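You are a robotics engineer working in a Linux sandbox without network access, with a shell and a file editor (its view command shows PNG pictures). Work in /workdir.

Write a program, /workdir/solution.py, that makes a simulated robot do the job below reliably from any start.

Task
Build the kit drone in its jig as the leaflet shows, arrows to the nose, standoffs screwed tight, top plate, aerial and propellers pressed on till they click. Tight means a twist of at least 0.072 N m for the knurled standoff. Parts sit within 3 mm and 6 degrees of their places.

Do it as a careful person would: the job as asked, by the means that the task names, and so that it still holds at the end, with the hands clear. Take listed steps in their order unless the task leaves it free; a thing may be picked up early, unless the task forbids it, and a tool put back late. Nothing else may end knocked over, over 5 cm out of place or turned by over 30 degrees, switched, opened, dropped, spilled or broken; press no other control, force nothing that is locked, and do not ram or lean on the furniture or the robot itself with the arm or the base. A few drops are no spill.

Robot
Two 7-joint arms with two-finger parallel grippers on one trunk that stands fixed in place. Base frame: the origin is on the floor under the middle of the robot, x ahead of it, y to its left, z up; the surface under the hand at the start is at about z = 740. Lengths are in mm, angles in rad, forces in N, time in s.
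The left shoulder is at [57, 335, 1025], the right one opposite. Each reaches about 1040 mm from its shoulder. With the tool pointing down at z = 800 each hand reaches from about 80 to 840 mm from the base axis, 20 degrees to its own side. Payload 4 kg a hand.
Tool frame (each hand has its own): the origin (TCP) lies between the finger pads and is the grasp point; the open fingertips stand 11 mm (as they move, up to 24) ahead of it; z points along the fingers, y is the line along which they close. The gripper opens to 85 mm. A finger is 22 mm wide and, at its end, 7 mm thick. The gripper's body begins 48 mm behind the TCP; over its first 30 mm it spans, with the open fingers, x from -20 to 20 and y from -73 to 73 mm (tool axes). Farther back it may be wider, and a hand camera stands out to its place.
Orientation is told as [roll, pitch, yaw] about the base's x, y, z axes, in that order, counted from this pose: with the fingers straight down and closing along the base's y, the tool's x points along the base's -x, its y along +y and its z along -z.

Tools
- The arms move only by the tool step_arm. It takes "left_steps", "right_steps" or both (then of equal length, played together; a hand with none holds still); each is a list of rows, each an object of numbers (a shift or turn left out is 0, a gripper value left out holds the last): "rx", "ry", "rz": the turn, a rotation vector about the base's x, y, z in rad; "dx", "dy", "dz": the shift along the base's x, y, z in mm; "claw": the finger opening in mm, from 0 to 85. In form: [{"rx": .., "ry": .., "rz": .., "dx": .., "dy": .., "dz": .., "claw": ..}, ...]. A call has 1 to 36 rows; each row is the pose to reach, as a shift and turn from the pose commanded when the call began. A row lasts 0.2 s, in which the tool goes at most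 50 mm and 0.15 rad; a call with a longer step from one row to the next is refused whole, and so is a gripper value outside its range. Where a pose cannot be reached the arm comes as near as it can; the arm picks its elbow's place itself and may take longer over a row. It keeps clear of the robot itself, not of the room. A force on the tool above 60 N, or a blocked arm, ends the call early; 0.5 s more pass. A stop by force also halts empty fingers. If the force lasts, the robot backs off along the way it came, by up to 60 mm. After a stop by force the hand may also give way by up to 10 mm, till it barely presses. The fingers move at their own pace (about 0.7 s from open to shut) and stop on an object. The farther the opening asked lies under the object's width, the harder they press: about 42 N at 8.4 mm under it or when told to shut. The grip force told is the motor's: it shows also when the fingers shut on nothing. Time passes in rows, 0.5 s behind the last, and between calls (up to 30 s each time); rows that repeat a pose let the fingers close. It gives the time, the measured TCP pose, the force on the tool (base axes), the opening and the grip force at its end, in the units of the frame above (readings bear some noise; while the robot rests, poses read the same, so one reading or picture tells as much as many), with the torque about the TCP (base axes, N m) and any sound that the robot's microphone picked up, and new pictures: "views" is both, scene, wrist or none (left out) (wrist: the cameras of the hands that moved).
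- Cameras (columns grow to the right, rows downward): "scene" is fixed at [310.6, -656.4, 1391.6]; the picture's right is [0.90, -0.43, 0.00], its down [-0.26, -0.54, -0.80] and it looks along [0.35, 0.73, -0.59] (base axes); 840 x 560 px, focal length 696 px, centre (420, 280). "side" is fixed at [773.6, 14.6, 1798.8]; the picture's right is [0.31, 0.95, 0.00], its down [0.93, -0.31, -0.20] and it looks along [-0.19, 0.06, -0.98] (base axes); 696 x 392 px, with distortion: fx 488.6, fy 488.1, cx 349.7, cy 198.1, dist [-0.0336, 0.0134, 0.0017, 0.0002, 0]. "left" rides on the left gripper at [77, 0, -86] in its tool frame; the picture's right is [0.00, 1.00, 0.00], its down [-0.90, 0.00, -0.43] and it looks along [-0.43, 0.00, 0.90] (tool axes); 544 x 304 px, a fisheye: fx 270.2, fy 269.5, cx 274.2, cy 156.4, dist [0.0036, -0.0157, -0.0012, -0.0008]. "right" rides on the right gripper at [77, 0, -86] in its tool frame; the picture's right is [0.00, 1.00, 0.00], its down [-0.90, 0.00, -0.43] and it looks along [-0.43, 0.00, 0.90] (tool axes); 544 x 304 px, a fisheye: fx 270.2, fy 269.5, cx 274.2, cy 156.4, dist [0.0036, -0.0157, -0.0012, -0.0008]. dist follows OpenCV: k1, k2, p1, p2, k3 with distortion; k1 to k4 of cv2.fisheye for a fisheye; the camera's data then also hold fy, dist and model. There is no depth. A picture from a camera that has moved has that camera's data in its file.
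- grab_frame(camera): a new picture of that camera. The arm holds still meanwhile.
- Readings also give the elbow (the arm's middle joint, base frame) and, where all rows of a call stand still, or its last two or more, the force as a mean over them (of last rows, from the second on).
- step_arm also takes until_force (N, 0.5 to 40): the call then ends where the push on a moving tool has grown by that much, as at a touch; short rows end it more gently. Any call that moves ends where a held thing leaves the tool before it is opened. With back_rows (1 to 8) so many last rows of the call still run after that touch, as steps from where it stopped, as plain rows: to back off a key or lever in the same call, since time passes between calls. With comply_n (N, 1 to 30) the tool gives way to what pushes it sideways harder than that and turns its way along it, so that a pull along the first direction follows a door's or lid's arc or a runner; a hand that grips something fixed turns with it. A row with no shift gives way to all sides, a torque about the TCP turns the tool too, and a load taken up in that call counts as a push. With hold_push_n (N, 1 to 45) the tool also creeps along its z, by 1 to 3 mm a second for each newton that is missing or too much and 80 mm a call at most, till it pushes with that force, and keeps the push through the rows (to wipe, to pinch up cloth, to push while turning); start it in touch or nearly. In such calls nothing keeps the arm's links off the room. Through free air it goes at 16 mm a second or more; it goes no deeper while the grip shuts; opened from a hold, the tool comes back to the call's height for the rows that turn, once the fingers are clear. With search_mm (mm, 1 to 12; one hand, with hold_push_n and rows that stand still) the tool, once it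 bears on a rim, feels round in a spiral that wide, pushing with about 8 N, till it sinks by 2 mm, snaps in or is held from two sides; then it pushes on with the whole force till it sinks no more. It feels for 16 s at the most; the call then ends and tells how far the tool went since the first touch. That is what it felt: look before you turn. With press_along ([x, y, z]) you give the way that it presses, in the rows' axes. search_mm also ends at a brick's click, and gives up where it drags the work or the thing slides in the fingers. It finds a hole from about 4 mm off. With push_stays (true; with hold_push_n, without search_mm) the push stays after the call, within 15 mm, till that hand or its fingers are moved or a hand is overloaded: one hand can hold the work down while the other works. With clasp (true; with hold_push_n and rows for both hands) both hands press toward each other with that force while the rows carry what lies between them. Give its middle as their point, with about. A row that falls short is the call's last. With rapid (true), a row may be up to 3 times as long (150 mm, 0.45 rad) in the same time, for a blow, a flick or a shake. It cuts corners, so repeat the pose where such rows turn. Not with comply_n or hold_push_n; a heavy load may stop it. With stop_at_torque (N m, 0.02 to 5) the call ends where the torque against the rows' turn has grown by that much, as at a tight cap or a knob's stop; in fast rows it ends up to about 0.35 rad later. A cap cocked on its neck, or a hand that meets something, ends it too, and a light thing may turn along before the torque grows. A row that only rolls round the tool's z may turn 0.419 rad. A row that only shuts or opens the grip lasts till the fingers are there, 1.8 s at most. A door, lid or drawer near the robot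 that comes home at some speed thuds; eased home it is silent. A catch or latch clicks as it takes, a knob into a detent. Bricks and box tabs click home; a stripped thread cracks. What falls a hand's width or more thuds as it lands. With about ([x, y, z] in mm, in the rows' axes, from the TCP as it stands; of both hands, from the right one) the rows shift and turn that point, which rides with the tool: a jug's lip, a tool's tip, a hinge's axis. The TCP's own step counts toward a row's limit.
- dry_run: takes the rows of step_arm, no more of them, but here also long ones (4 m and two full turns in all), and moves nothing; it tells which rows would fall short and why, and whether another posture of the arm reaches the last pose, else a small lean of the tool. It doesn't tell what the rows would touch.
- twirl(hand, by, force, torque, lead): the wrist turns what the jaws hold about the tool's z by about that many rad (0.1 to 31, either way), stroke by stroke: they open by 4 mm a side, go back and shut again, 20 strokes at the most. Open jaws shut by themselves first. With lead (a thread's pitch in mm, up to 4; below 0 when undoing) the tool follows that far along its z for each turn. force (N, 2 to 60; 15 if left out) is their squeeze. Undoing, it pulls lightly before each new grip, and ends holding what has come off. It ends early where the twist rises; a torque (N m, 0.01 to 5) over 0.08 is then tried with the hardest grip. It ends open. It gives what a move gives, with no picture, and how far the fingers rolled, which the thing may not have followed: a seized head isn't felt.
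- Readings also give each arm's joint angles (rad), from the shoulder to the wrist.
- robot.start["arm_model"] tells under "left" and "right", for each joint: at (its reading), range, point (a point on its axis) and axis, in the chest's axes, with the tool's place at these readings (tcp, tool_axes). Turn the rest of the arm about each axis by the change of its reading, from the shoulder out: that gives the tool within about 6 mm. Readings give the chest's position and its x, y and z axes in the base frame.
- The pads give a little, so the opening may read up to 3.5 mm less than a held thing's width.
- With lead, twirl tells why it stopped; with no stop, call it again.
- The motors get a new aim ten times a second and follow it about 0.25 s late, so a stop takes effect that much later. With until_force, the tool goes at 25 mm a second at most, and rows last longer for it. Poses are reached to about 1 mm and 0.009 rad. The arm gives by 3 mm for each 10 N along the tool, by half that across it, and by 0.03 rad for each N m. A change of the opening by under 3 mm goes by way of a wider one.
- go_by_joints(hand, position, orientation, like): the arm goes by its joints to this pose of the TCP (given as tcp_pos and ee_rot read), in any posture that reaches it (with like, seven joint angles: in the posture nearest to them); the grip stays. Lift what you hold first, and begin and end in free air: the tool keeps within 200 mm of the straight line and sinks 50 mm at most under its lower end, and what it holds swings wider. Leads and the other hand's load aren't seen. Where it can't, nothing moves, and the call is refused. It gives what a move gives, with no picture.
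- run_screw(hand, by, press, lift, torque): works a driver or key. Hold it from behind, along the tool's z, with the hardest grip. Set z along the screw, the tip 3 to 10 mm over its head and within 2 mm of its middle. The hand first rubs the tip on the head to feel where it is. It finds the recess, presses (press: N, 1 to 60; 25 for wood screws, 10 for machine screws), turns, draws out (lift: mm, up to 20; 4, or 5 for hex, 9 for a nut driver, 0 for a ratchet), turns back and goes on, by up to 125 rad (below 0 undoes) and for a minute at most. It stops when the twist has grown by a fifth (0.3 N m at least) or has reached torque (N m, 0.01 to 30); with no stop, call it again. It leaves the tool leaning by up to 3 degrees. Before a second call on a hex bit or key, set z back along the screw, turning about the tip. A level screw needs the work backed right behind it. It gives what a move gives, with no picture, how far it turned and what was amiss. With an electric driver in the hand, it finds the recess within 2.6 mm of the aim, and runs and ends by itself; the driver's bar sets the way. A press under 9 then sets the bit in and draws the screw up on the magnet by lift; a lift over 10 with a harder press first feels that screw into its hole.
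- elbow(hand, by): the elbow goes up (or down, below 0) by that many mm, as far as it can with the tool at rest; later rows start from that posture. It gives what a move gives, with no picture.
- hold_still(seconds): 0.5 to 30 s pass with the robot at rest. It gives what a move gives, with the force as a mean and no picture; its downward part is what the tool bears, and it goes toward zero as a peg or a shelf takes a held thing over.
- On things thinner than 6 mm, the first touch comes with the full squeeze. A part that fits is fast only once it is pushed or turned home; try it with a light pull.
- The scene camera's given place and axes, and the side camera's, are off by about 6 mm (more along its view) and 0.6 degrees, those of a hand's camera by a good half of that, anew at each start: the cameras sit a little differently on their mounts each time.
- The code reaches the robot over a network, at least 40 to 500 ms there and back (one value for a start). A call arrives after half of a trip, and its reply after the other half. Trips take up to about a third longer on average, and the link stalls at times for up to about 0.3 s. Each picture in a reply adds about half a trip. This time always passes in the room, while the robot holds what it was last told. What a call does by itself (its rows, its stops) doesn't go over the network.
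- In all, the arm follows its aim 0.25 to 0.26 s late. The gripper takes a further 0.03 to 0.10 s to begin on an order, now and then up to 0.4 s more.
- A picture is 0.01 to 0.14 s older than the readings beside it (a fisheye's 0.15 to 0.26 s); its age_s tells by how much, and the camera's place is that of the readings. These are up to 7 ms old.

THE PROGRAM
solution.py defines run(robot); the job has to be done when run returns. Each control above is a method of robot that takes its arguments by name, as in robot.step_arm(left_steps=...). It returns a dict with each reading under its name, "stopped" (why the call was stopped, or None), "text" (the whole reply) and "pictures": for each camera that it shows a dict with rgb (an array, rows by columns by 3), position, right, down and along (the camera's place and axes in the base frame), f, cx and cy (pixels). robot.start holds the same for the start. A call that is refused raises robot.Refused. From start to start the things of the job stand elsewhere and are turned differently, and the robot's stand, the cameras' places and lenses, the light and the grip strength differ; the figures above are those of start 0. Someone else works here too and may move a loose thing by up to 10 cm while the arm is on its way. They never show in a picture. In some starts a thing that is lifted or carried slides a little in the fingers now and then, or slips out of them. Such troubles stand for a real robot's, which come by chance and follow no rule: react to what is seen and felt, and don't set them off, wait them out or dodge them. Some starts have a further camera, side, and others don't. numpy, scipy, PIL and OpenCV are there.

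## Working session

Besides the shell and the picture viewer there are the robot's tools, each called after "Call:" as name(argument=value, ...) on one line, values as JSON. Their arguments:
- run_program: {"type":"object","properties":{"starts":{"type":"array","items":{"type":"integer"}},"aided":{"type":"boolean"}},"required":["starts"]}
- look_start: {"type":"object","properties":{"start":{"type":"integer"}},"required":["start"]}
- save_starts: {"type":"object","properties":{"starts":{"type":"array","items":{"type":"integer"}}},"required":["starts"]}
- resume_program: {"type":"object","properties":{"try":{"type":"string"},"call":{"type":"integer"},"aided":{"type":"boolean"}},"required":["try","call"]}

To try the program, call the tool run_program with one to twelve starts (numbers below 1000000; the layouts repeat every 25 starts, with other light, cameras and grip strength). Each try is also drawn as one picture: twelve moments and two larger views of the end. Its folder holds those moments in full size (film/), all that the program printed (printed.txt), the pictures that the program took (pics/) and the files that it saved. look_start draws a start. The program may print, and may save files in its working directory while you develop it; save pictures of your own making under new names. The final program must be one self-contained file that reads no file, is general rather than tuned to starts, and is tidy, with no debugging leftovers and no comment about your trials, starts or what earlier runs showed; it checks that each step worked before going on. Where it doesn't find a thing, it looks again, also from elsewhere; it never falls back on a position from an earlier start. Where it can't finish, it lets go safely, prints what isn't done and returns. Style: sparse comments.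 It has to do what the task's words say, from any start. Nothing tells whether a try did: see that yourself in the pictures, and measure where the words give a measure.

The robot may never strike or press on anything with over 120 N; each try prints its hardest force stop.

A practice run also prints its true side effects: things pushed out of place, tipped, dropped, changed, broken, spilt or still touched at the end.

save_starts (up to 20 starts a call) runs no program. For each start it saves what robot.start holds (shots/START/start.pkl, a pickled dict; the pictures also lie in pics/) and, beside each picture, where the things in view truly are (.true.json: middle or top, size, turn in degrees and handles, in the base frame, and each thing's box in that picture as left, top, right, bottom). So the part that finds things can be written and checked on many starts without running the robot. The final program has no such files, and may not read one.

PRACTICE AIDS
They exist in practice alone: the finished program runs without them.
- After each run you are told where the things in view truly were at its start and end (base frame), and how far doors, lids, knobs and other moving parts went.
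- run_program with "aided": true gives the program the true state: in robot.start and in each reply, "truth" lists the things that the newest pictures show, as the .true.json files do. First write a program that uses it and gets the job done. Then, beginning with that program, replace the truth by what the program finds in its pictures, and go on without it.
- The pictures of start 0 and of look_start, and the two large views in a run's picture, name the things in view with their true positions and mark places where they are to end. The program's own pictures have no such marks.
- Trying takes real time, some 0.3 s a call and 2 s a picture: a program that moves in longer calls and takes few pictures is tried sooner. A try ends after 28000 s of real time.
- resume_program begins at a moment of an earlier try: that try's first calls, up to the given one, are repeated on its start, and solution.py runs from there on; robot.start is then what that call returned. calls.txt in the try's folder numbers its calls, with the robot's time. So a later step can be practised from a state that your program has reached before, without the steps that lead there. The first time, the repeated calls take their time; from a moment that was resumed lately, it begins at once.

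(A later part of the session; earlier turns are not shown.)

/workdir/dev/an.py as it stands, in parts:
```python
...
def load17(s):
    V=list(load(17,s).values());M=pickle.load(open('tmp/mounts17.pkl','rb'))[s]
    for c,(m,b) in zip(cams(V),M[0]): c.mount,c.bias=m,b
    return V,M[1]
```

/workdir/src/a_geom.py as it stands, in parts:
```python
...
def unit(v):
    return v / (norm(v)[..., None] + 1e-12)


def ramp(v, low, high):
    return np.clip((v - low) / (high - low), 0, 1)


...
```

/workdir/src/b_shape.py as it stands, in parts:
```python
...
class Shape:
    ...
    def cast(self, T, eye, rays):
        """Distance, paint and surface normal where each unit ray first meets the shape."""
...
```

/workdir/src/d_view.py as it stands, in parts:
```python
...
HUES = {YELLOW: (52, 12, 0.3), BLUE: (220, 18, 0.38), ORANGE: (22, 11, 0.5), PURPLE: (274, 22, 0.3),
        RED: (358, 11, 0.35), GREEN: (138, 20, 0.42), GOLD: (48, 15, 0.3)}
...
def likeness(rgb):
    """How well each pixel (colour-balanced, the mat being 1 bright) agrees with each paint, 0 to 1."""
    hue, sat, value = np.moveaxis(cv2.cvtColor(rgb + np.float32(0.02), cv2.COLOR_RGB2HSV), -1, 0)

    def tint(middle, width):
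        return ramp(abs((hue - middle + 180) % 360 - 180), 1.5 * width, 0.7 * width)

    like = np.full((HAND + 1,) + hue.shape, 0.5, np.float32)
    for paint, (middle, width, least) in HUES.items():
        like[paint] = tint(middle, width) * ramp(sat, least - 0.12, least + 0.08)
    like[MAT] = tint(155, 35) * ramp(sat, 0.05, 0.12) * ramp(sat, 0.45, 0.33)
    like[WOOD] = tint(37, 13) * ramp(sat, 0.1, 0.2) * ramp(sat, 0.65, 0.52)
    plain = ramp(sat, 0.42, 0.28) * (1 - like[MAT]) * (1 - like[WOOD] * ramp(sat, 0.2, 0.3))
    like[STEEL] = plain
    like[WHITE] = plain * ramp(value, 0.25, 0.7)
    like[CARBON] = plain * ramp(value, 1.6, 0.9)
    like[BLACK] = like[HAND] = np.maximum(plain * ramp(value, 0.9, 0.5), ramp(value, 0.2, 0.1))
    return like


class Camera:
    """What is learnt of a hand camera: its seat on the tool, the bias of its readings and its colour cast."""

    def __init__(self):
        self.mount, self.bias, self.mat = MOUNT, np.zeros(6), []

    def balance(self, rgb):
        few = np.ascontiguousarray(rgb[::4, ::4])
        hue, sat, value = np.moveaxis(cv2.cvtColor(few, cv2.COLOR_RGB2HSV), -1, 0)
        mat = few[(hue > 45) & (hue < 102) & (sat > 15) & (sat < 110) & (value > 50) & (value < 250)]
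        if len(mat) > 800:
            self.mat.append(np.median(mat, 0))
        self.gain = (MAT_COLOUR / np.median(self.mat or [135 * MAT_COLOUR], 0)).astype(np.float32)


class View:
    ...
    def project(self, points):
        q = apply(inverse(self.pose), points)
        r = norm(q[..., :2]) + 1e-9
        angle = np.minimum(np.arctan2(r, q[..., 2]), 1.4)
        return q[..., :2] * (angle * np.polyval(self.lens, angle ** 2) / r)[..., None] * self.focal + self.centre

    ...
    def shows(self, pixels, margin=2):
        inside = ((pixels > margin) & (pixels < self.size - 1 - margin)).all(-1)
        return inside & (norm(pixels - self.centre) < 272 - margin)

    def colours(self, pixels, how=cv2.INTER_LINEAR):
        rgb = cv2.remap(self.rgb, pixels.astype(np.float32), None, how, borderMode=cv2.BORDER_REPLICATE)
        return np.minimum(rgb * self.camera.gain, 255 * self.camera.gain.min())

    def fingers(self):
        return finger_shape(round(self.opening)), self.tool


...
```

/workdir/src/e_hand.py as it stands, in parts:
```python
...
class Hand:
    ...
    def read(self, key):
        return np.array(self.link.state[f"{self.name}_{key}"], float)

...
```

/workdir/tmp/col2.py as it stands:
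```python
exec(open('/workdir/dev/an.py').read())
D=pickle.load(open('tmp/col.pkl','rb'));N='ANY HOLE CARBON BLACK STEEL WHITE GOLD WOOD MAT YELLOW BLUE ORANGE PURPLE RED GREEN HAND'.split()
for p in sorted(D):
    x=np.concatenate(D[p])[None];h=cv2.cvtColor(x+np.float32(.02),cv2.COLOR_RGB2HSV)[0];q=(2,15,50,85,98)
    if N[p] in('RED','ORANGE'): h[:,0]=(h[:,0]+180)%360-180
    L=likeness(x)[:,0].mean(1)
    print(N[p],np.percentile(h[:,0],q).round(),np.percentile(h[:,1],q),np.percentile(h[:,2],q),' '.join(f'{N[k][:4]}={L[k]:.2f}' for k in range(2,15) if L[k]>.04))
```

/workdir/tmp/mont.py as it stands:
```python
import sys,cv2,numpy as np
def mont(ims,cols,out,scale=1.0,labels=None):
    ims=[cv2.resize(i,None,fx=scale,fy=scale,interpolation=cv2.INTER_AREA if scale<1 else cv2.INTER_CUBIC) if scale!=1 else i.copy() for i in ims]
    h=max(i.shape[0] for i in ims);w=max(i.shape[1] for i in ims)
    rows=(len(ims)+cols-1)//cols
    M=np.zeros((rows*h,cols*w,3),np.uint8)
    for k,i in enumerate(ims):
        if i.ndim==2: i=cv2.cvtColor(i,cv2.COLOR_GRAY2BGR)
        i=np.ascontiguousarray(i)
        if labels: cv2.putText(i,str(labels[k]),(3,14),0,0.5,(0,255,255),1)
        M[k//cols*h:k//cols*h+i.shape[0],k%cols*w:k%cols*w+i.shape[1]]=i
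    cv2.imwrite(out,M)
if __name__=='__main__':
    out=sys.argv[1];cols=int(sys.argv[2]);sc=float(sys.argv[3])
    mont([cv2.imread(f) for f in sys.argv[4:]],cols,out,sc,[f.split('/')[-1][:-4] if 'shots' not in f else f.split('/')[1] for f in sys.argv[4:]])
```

```bash
cd /workdir && python - <<'E'
s=open('src/d_view.py').read()
a=s.index('HUES = ');b=s.index('SHADE =')
s=s[:a]+'''HUES = {YELLOW: (51, 9, 0.46), BLUE: (220, 16, 0.31), ORANGE: (22, 10, 0.46), PURPLE: (273, 24, 0.24),
        RED: (359, 11, 0.36), GREEN: (138, 22, 0.28), GOLD: (42, 15, 0.3)}
'''+s[b:]
a=s.index('    hue, sat, value = np.moveaxis(cv2.cvtColor(rgb + np');b=s.index('class Camera')
s=s[:a]+'''    rgb = rgb + np.float32(0.02)
    hue, sat, value = np.moveaxis(cv2.cvtColor(rgb, cv2.COLOR_RGB2HSV), -1, 0)
    red, green, blue = np.moveaxis(rgb, -1, 0) / value

    def tint(middle, width):
        return ramp(abs((hue - middle + 180) % 360 - 180), 1.5 * width, 0.7 * width)

    like = np.full((HAND + 1,) + hue.shape, 0.5, np.float32)
    for paint, (middle, width, least) in HUES.items():
        like[paint] = tint(middle, width) * ramp(sat, 0.75 * least, 1.2 * least)
    like[MAT] = ramp(green - (red + blue) / 2, 0.04, 0.075) * ramp(green - red, 0.03, 0.08) * ramp(sat, 0.3, 0.22)
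    like[WOOD] = tint(46, 17) * ramp(sat, 0.07, 0.15) * ramp(sat, 0.65, 0.52)
    like[STEEL] = plain = ramp(sat, 0.32, 0.2) * (1 - like[MAT]) * (1 - like[WOOD])
    like[WHITE] = plain * ramp(value, 0.35, 0.8)
    like[BLACK] = like[HAND] = np.maximum(plain * ramp(value, 1.0, 0.6), ramp(value, 0.33, 0.22))
    like[CARBON] = np.maximum(plain * ramp(value, 1.8, 1.2), like[BLACK])
    return like


'''+s[b:]
open('src/d_view.py','w').write(s)
E
python tmp/col2.py | sed 's/\[.*\]//'
cat > tmp/mos.py <<'E'
exec(open('/workdir/dev/an.py').read())
def mosaic(V,lo,hi,st,z):
    g=np.stack(np.meshgrid(np.arange(lo[0],hi[0],st),np.arange(lo[1],hi[1],st),[z],indexing='ij'),-1)[:,:,0];acc=0;W=1e-9
    for v in V:
        p=v.project(g);r=unit(g-v.eye);f=v.fingers()
        w=v.shows(p,3)*r[...,2]**30*np.isinf(f[0].cast(f[1],v.eye,r.reshape(-1,3))[0]).reshape(g.shape[:2])
        acc=acc+v.colours(p)*w[...,None];W=W+w
    return (acc/W[...,None]*140).clip(0,255).astype(np.uint8)[...,::-1]
V,J=load17(122);c=J[:2,3]+(0,-240)
a=mosaic([v for v in V if v.p['tag'][0]=='part' and 'prop' in v.p['tag'][1] or v.p['tag']=='survey'],c-(130,110),c+(120,110),.4,746)
n=[v for v in load17(103)[0] if v.p['tag'][0]=='part' and 'prop' in v.p['tag'][1]]+[v for v in load17(109)[0] if v.p['tag'][0]=='part' and 'prop' in v.p['tag'][1]]
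b=np.vstack([np.hstack([n[i].rgb,n[i+2].rgb]) for i in(1,5)])[...,::-1]
cv2.imwrite('tmp/a.png',np.hstack([a[:608],b]))
E
python tmp/mos.py
```

```text
ANY  CARB=0.05 STEE=0.05 GOLD=0.06 WOOD=0.12 MAT=0.81
HOLE  CARB=0.16 BLAC=0.15 STEE=0.12 WHIT=0.04 GOLD=0.27 WOOD=0.16 MAT=0.33 YELL=0.08 ORAN=0.25
CARBON  CARB=0.96 BLAC=0.53 STEE=0.98 WHIT=0.73
BLACK  CARB=0.77 BLAC=0.74 STEE=0.71 WHIT=0.13 MAT=0.14
STEEL  CARB=0.78 BLAC=0.42 STEE=0.83 WHIT=0.61 BLUE=0.05
WHITE  CARB=0.61 BLAC=0.05 STEE=0.98 WHIT=0.97
GOLD  GOLD=0.99 WOOD=0.80 ORAN=0.43
WOOD  GOLD=0.52 WOOD=0.97
YELLOW  GOLD=0.92 WOOD=0.21 YELL=0.94
BLUE  BLUE=0.95
ORANGE  GOLD=0.33 WOOD=0.18 ORAN=0.74
PURPLE  CARB=0.07 BLAC=0.06 STEE=0.06 PURP=0.91
RED  ORAN=0.05 RED=0.91
GREEN  MAT=0.17 GREE=0.70
HAND  CARB=0.47 BLAC=0.45 STEE=0.41 WHIT=0.14 WOOD=0.22 MAT=0.31
```

View /workdir/tmp/a.png

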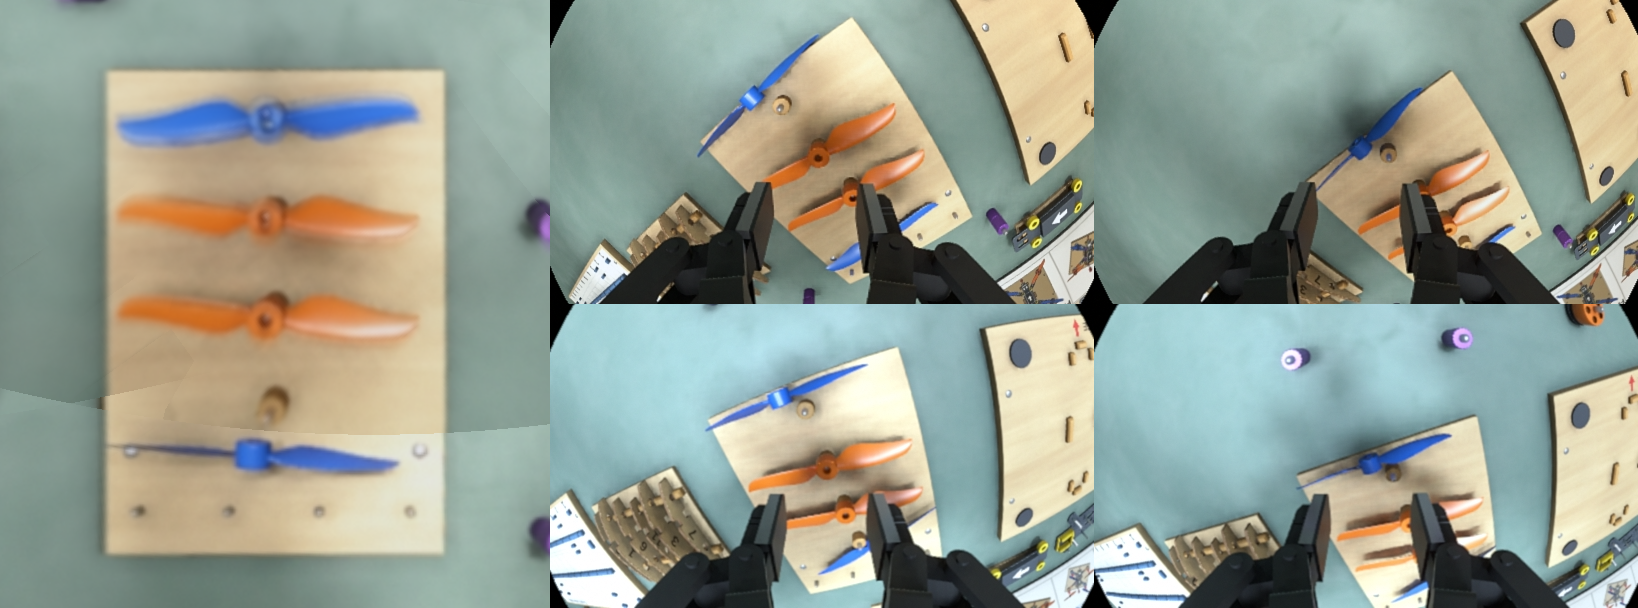

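```bash
cd /workdir && wc -l src/*.py dev/*.py && cat src/a_geom.py src/b_shape.py src/c_parts.py
```

```text
   69 src/a_geom.py
  141 src/b_shape.py
   98 src/c_parts.py
  213 src/d_view.py
  159 src/e_hand.py
   50 dev/an.py
   57 dev/base.py
   66 dev/cam.py
   82 dev/exp_base.py
   27 dev/hooks.py
   55 dev/pf.py
   64 dev/pmodels.py
 1081 total
"""Builds the racing drone kit in its jig, finding every part with the hand cameras."""
import functools
import itertools

import cv2
import numpy as np
from scipy.spatial import ConvexHull
from scipy.spatial.transform import Rotation

X, Y, Z = np.eye(3)
HANDS = ("left", "right")
CORNERS = ((1, 1), (1, -1), (-1, 1), (-1, -1))


# ---------------------------------------------------------------- geometry

def turn(vector):
    return cv2.Rodrigues(np.array(vector, float))[0]


def rotvec(matrix):
    return Rotation.from_matrix(matrix).as_rotvec()


def norm(v):
    return np.linalg.norm(v, axis=-1)


def unit(v):
    return v / (norm(v)[..., None] + 1e-12)


def ramp(v, low, high):
    return np.clip((v - low) / (high - low), 0, 1)


def pose(at=(0, 0, 0), rot=np.eye(3)):
    T = np.eye(4)
    T[:3, :3], T[:3, 3] = rot, at
    return T


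def flat(x, y, z, yaw=0.0):
    return pose((x, y, z), turn(Z * yaw))


def inverse(T):
    return pose(-T[:3, 3] @ T[:3, :3], T[:3, :3].T)


def apply(T, points):
    return np.asarray(points, float) @ T[:3, :3].T + T[:3, 3]


def raised(T, dz):
    return pose(Z * dz) @ T


def heading(T):
    return np.arctan2(T[1, 0] - T[0, 1], T[0, 0] + T[1, 1])


def nudged(T, step):
    return pose(T[:3, 3] + step[:3], turn(step[3:]) @ T[:3, :3])


def offset(A, B):
    """The shift and turn that take pose A to pose B."""
    return np.r_[B[:3, 3] - A[:3, 3], rotvec(B[:3, :3] @ A[:3, :3].T)]


# ---------------------------------------------------------------- solid models

(ANY, HOLE, CARBON, BLACK, STEEL, WHITE, GOLD, WOOD, MAT,
 YELLOW, BLUE, ORANGE, PURPLE, RED, GREEN, HAND) = range(16)


def lathe(paint, x, y, *rings, sides=20):
    """A convex solid of revolution from (radius, height) rings."""
    a = np.arange(sides) * 2 * np.pi / sides
    grow = 1 + (np.pi / sides) ** 2 / 4
    return np.array([(x + r * grow * np.cos(t), y + r * grow * np.sin(t), z)
                     for r, z in rings for t in a]), paint


def rod(paint, x, y, r, z0, z1, sides=20):
    return lathe(paint, x, y, (r, z0), (r, z1), sides=sides)


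def pin(x, y, r, z0, z1):
    return lathe(STEEL, x, y, (r, z0), (r, z1 - 1.5 * r), (0.45 * r, z1), sides=12)


def slab(paint, outline, z0, z1):
    return np.array([(x, y, z) for z in (z0, z1) for x, y in outline], float), paint


def box(paint, x0, x1, y0, y1, z0, z1):
    return slab(paint, ((x0, y0), (x1, y0), (x1, y1), (x0, y1)), z0, z1)


def arrow(paint, tail, neck, tip, shaft, head, z):
    return [box(paint, tail, neck + 0.5, -shaft, shaft, z - 0.2, z),
            slab(paint, ((neck, -head), (tip, 0), (neck, head)), z - 0.2, z)]


def moved(T, solid):
    return apply(T, solid[0]), solid[1]


class Shape:
    """A union of painted convex solids, with sample points on its edges and skin."""

    def __init__(self, solids, spacing=1.5):
        self.corners = np.concatenate([v for v, _ in solids])
        self.paints = np.array([paint for _, paint in solids])
        low, high = self.corners.min(0), self.corners.max(0)
        self.middle = (low + high) / 2
        self.radius = norm(self.corners - self.middle).max()
        rng = np.random.default_rng(0)
        planes, ends, faces, triangles, first = [], [], [], [], 0
        for v, _ in solids:
            hull = ConvexHull(v)
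            planes.append(np.unique(hull.equations.round(6) + 0.0, axis=0))
            triangles.append(v[hull.simplices])
            normals = hull.equations[:, :3]
            for k in range(3):
                other = hull.neighbors[:, k]
                real = (other > np.arange(len(other))) & ((normals * normals[other]).sum(1) < 0.9999)
                ends.append(np.delete(hull.simplices, k, 1)[real] + first)
                faces.append(np.stack([normals, normals[other]], 1)[real])
            first += len(v)
        self.owner = np.repeat(np.arange(len(planes)), [len(p) for p in planes])
        self.planes = np.concatenate(planes)

        ends, faces = np.concatenate(ends), np.concatenate(faces)
        span = self.corners[ends[:, 1]] - self.corners[ends[:, 0]]
        count = np.ceil(norm(span) / spacing).astype(int)
        which = np.repeat(np.arange(len(ends)), count)
        share = np.concatenate([(np.arange(n) + 0.5) / n for n in count])
        self.edge_at = self.corners[ends[which, 0]] + span[which] * share[:, None]
        self.edge_span = (span / count[:, None])[which]
        self.edge_faces = faces[which]
        self.crease = (faces[which, 0] * faces[which, 1]).sum(1) < 0.75
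        self.ends, self.share = ends[which], share  # DEV

        t = np.concatenate(triangles)
        area = norm(np.cross(t[:, 1] - t[:, 0], t[:, 2] - t[:, 0])) / 2
        pick = rng.choice(len(t), int(area.sum() / (2 * spacing ** 2)), p=area / area.sum())
        self.skin = np.einsum("nk,nkj->nj", rng.dirichlet((1, 1, 1), len(pick)), t[pick])
        cloud = np.r_[self.corners, self.edge_at, self.skin]
        self.cloud = cloud[np.unique(np.floor(cloud / (2 * spacing)), axis=0, return_index=True)[1]]

    def cast(self, T, eye, rays):
        """Distance, paint and surface normal where each unit ray first meets the shape."""
        depth, paint, normal = np.full(len(rays), np.inf), np.zeros(len(rays), int), np.zeros_like(rays)
        eye, rays = apply(inverse(T), eye), rays @ T[:3, :3]
        near = np.flatnonzero(norm(np.cross(rays, self.middle - eye)) < self.radius)
        height = self.planes[:, :3] @ eye + self.planes[:, 3]
        outside = np.isin(self.owner, self.owner[height > 0])
        front, back = np.flatnonzero(height > 0), np.flatnonzero((height <= 0) & outside)
        if not len(near) or not len(front):
            return depth, paint, normal
        scaled = (-self.planes[:, :3] / np.where(height == 0, -1e-9, height)[:, None]).astype(np.float32)
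        beams = rays[near].T.astype(np.float32)
        solids, starts = np.unique(self.owner[front], return_index=True)
        closeness = scaled[front] @ beams
        enter = np.array([part.min(0) for part in np.split(closeness, starts[1:])])
        starts = np.unique(self.owner[back], return_index=True)[1]
        leave = np.array([part.max(0) for part in np.split(scaled[back] @ beams, starts[1:])])
        enter[enter <= leave] = 0
        best = enter.max(0)
        hit = best > 0
        face = front[(closeness[:, hit] == best[hit]).argmax(0)]
        depth[near[hit]] = 1 / best[hit]
        paint[near[hit]] = self.paints[solids[enter[:, hit].argmax(0)]]
        normal[near[hit]] = self.planes[face, :3] @ T[:3, :3].T
        return depth, paint, normal


def cast_all(things, eye, rays):
    """Like Shape.cast for several placed shapes; also tells which one each ray met."""
    casts = [shape.cast(T, eye, rays) for shape, T in things]
    which, each = np.argmin([c[0] for c in casts], 0), np.arange(len(rays))
    return [np.array([c[k] for c in casts])[which, each] for k in range(3)] + [which]


def fingertip(opening):
    """How far the fingertips stand ahead of the TCP."""
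    return 24.5 - 57.15 + np.sqrt(57.15 ** 2 - (opening / 2 - 5.5) ** 2)


def finger_solids(opening):
    tip, w, solids = fingertip(opening), opening / 2, []
    for s in (1, -1):
        for half, section in (
                (11.2, ((w, tip), (w + 7.5, tip), (w + 7.5, tip - 38), (w, tip - 38))),
                (8, ((w + 7, tip - 3), (w + 12, tip - 20), (w + 16, tip - 40), (w + 7, tip - 40))),
                (14, ((w + 1, tip - 38), (w + 30, tip - 42), (w + 33, tip - 54), (w + 1, tip - 54))),
                (20, ((w + 1, tip - 42), (w + 14, tip - 42), (25, -75), (3, -75))),
                (14, ((w + 18, tip - 46), (w + 32, tip - 50), (66 + w / 5, -66), (20, -75)))):
            solids.append((np.array([(x, s * y, z) for x in (half, -half) for y, z in section]), HAND))
    return solids


def wall(paint, x0, x1, y0, y1, z0, z1, bevel):
    """A box whose top edges are bevelled."""
    dx, dy = np.sign(x1 - x0) * bevel, np.sign(y1 - y0) * bevel
    return np.r_[box(paint, x0, x1, y0, y1, z0, z1 - 1.4 * bevel)[0],
                 box(paint, x0 + dx, x1 - dx, y0 + dy, y1 - dy, z0, z1)[0][4:]], paint


# ---------------------------------------------------------------- the kit (mm; x to the nose, z up)

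STUD, ARM_ANGLE, ARM_LENGTH, BOARD_PIN = (34, 19), np.radians(55), 76, 15.25
JIG_HEIGHT, PLATE, ARM, STANDOFF, BOARD, BELL, SOCKET = 10, 3, 5, 25.5, 8, 22.6, 17
CRADLE_X, SOCKET_X = 56, -64


def arm_seat(a, b, z=PLATE):
    return flat(a * STUD[0], b * STUD[1], z, np.arctan2(b * np.sin(ARM_ANGLE), a * np.cos(ARM_ANGLE)))


def jig_solids():
    solids = [box(WOOD, -99.5, 99.5, -107.5, 107.5, -JIG_HEIGHT, 0), *arrow(RED, 81, 88.9, 96.9, 2.4, 6.7, 0.1),
              wall(WOOD, 70.5, 77.1, -8, 8, 0, 6, 1.6), wall(WOOD, -76.4, -83, -7, 7, 0, 6, 1.6)]
    for s in (1, -1):
        solids += [wall(WOOD, x0, x1, s * y0, s * y1, 0, 6, 1.6)
                   for x0, x1, y0, y1 in ((-12, 12, 22.4, 30.1), (58, 69, 14.4, 21), (-74, -62, 10.4, 17))]
    for a, b in CORNERS:
        solids.append(rod(CARBON, *apply(arm_seat(a, b), X * ARM_LENGTH)[:2], 11, 0, 2.2, 32))
    return solids


def bottom_solids():
    solids = [box(CARBON, -34, 34, -22, 22, 0, PLATE), box(CARBON, -76, -30, -10, 10, 0, PLATE),
              box(CARBON, 30, 69.8, -14, 14, 0, PLATE),
              wall(YELLOW, 42.4, 46.2, -13.5, 13.5, PLATE, 11.5, 1.2),
              wall(YELLOW, 65.8, 69.6, -13.5, 13.5, PLATE, 6.5, 1.2),
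              rod(YELLOW, SOCKET_X, 0, 6.9, PLATE, SOCKET), rod(HOLE, SOCKET_X, 0, 2.8, PLATE, SOCKET + 0.05)]
    for s in (1, -1):
        solids += [box(HOLE, -9, 9, s * 2.5, s * 9.5, -0.05, PLATE + 0.05),
                   wall(YELLOW, 46, 66, s * 9.8, s * 13.5, PLATE, 11.5, 1.2)]
    for a, b in CORNERS:
        root, peg = apply(arm_seat(a, b), [X * -6, X * 16])[:, :2]
        solids += [(np.r_[rod(CARBON, *root, 7.9, 0, PLATE)[0], rod(CARBON, *peg, 7.9, 0, PLATE)[0]], CARBON),
                   pin(a * STUD[0], b * STUD[1], 2.5, PLATE, 18.7), pin(*peg, 1.5, PLATE, 10.7),
                   pin(a * BOARD_PIN, b * BOARD_PIN, 1.5, PLATE, 21.7)]
    return solids


def arm_solids(paint):
    solids = [slab(CARBON, [(x, s * y) for s in (1, -1) for x, y in ((-6.9, 7.85), (24, 7.85), (40, 5.6))], 0, 4.8),
              box(CARBON, 39, 70, -5.6, 5.6, 0, 4.8), rod(CARBON, ARM_LENGTH, 0, 13.2, 0, 4.8, 28),
              rod(BLACK, ARM_LENGTH, 0, 12.7, 4.8, 8.8, 28), rod(paint, ARM_LENGTH, 0, 12.55, 8.8, BELL, 28),
              pin(ARM_LENGTH, 0, 2.4, 22, 33.2), box(paint, 38.5, 59.3, -5.9, 5.9, -0.05, 6.7),
              box(WHITE, 25.1, 30.8, -3.3, 3.3, 4.8, 7.4), box(BLACK, 30.8, 38.5, -2.6, 2.6, 4.8, 6.2),
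              rod(HOLE, 0, 0, 2.9, -0.05, 4.85, 16), rod(HOLE, 16, 0, 2, -0.05, 4.85, 12)]
    return solids + [rod(HOLE, ARM_LENGTH + 8 * np.cos(a), 8 * np.sin(a), 2.95, 20, BELL + 0.05, 12)
                     for a in np.arange(5) * 0.4 * np.pi]


def board_solids(paint):
    solids = [box(paint, -18.8, 18.8, -18.8, 18.8, 3, 5), box(WHITE, -18.4, -12.7, -5.9, 5.9, 5, 7.6),
              *arrow(WHITE, 0.5, 8, 15.5, 2.3, 6, 5.1)]
    for a, b in CORNERS:
        solids += [rod(STEEL, a * BOARD_PIN, b * BOARD_PIN, 3.45, 0, BOARD, 14),
                   rod(HOLE, a * BOARD_PIN, b * BOARD_PIN, 1.9, -0.05, BOARD + 0.05, 12)]
    if paint == GREEN:
        return solids + [box(BLACK, x - 2.3, x + 2.3, s * 8.65, s * 13.35, 5, 5.6) for x in (-6, 0, 6) for s in (1, -1)]
    return solids + [box(BLACK, -10.6, -1.9, -4.55, 4.55, 5, 6), box(BLACK, -2, 2, -13, -9, 5, 6),
                     box(STEEL, -3.5, 3.5, 8.4, 14, 5, 7.2)]


def camera_solids():
    return [box(WHITE, -9.25, 9.25, -9.25, 9.25, 0, 18.7),
            moved(pose(Z * 11, turn(Y * np.pi / 2)), rod(BLACK, 0, 0, 6.2, 9, 17.5))]


def standoff_solids():
    return [rod(PURPLE, 0, 0, 5.92, 0, STANDOFF), pin(0, 0, 2.5, 24, 32.3), rod(HOLE, 0, 0, 2.8, -0.05, 5, 12)]


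def top_solids():
    solids = [box(CARBON, -45.8, 61.5, -15, 15, 0.5, 2.8), box(CARBON, -25.5, 25.5, -13.7, 13.7, 2.8, 9),
              *arrow(WHITE, -12, 0, 12, 3.6, 9.8, 9.1)]
    for a, b in CORNERS:
        solids += [rod(YELLOW, a * STUD[0], b * STUD[1], 6.9, 0, 6.6),
                   rod(HOLE, a * STUD[0], b * STUD[1], 3, -0.05, 6.65, 16)]
    return solids + [box(HOLE, 43, 56.7, s * 3.1, s * 9.9, 0.45, 2.85) for s in (1, -1)]


def aerial_solids():
    return [rod(GOLD, 0, 0, 2.5, 0, 10, 12), rod(RED, 0, 0, 4.9, 10, 25.7), rod(BLACK, 0, 0, 1.8, 25, 56, 12),
            lathe(RED, 0, 0, (7.8, 54.4), (7.8, 70.3), (6.5, 71.8))]


BLADE = ((6, 2.9, 6.8, -2.4, 4.4), (12, 5.4, 7.2, -5, 2.7), (18, 6.4, 7.8, -7.4, 1.8), (24, 7.2, 8, -6.7, 2),
         (34, 8.3, 7.7, -3.8, 2.8), (44, 8.7, 6.8, -1.3, 3.8), (51, 8, 6.3, -0.2, 4.3), (55, 5, 5.6, 0.1, 4.5),
         (57, 0.9, 5, 0.3, 4.8))


def propeller_solids(paint):
    side = 1 if paint == BLUE else -1
    ribs = [[(x, side * y0, z0 + d) for d in (-0.4, 0.4)] + [(x, side * y1, z1 + d) for d in (-0.2, 0.2)]
            for x, y0, z0, y1, z1 in BLADE]
    blades = [(np.array(a + b) * (s, s, 1), paint) for a, b in zip(ribs, ribs[1:]) for s in (1, -1)]
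    return [rod(paint, 0, 0, 6.85, 0, 10), rod(HOLE, 0, 0, 2.7, -0.05, 10.05, 16)] + blades
```

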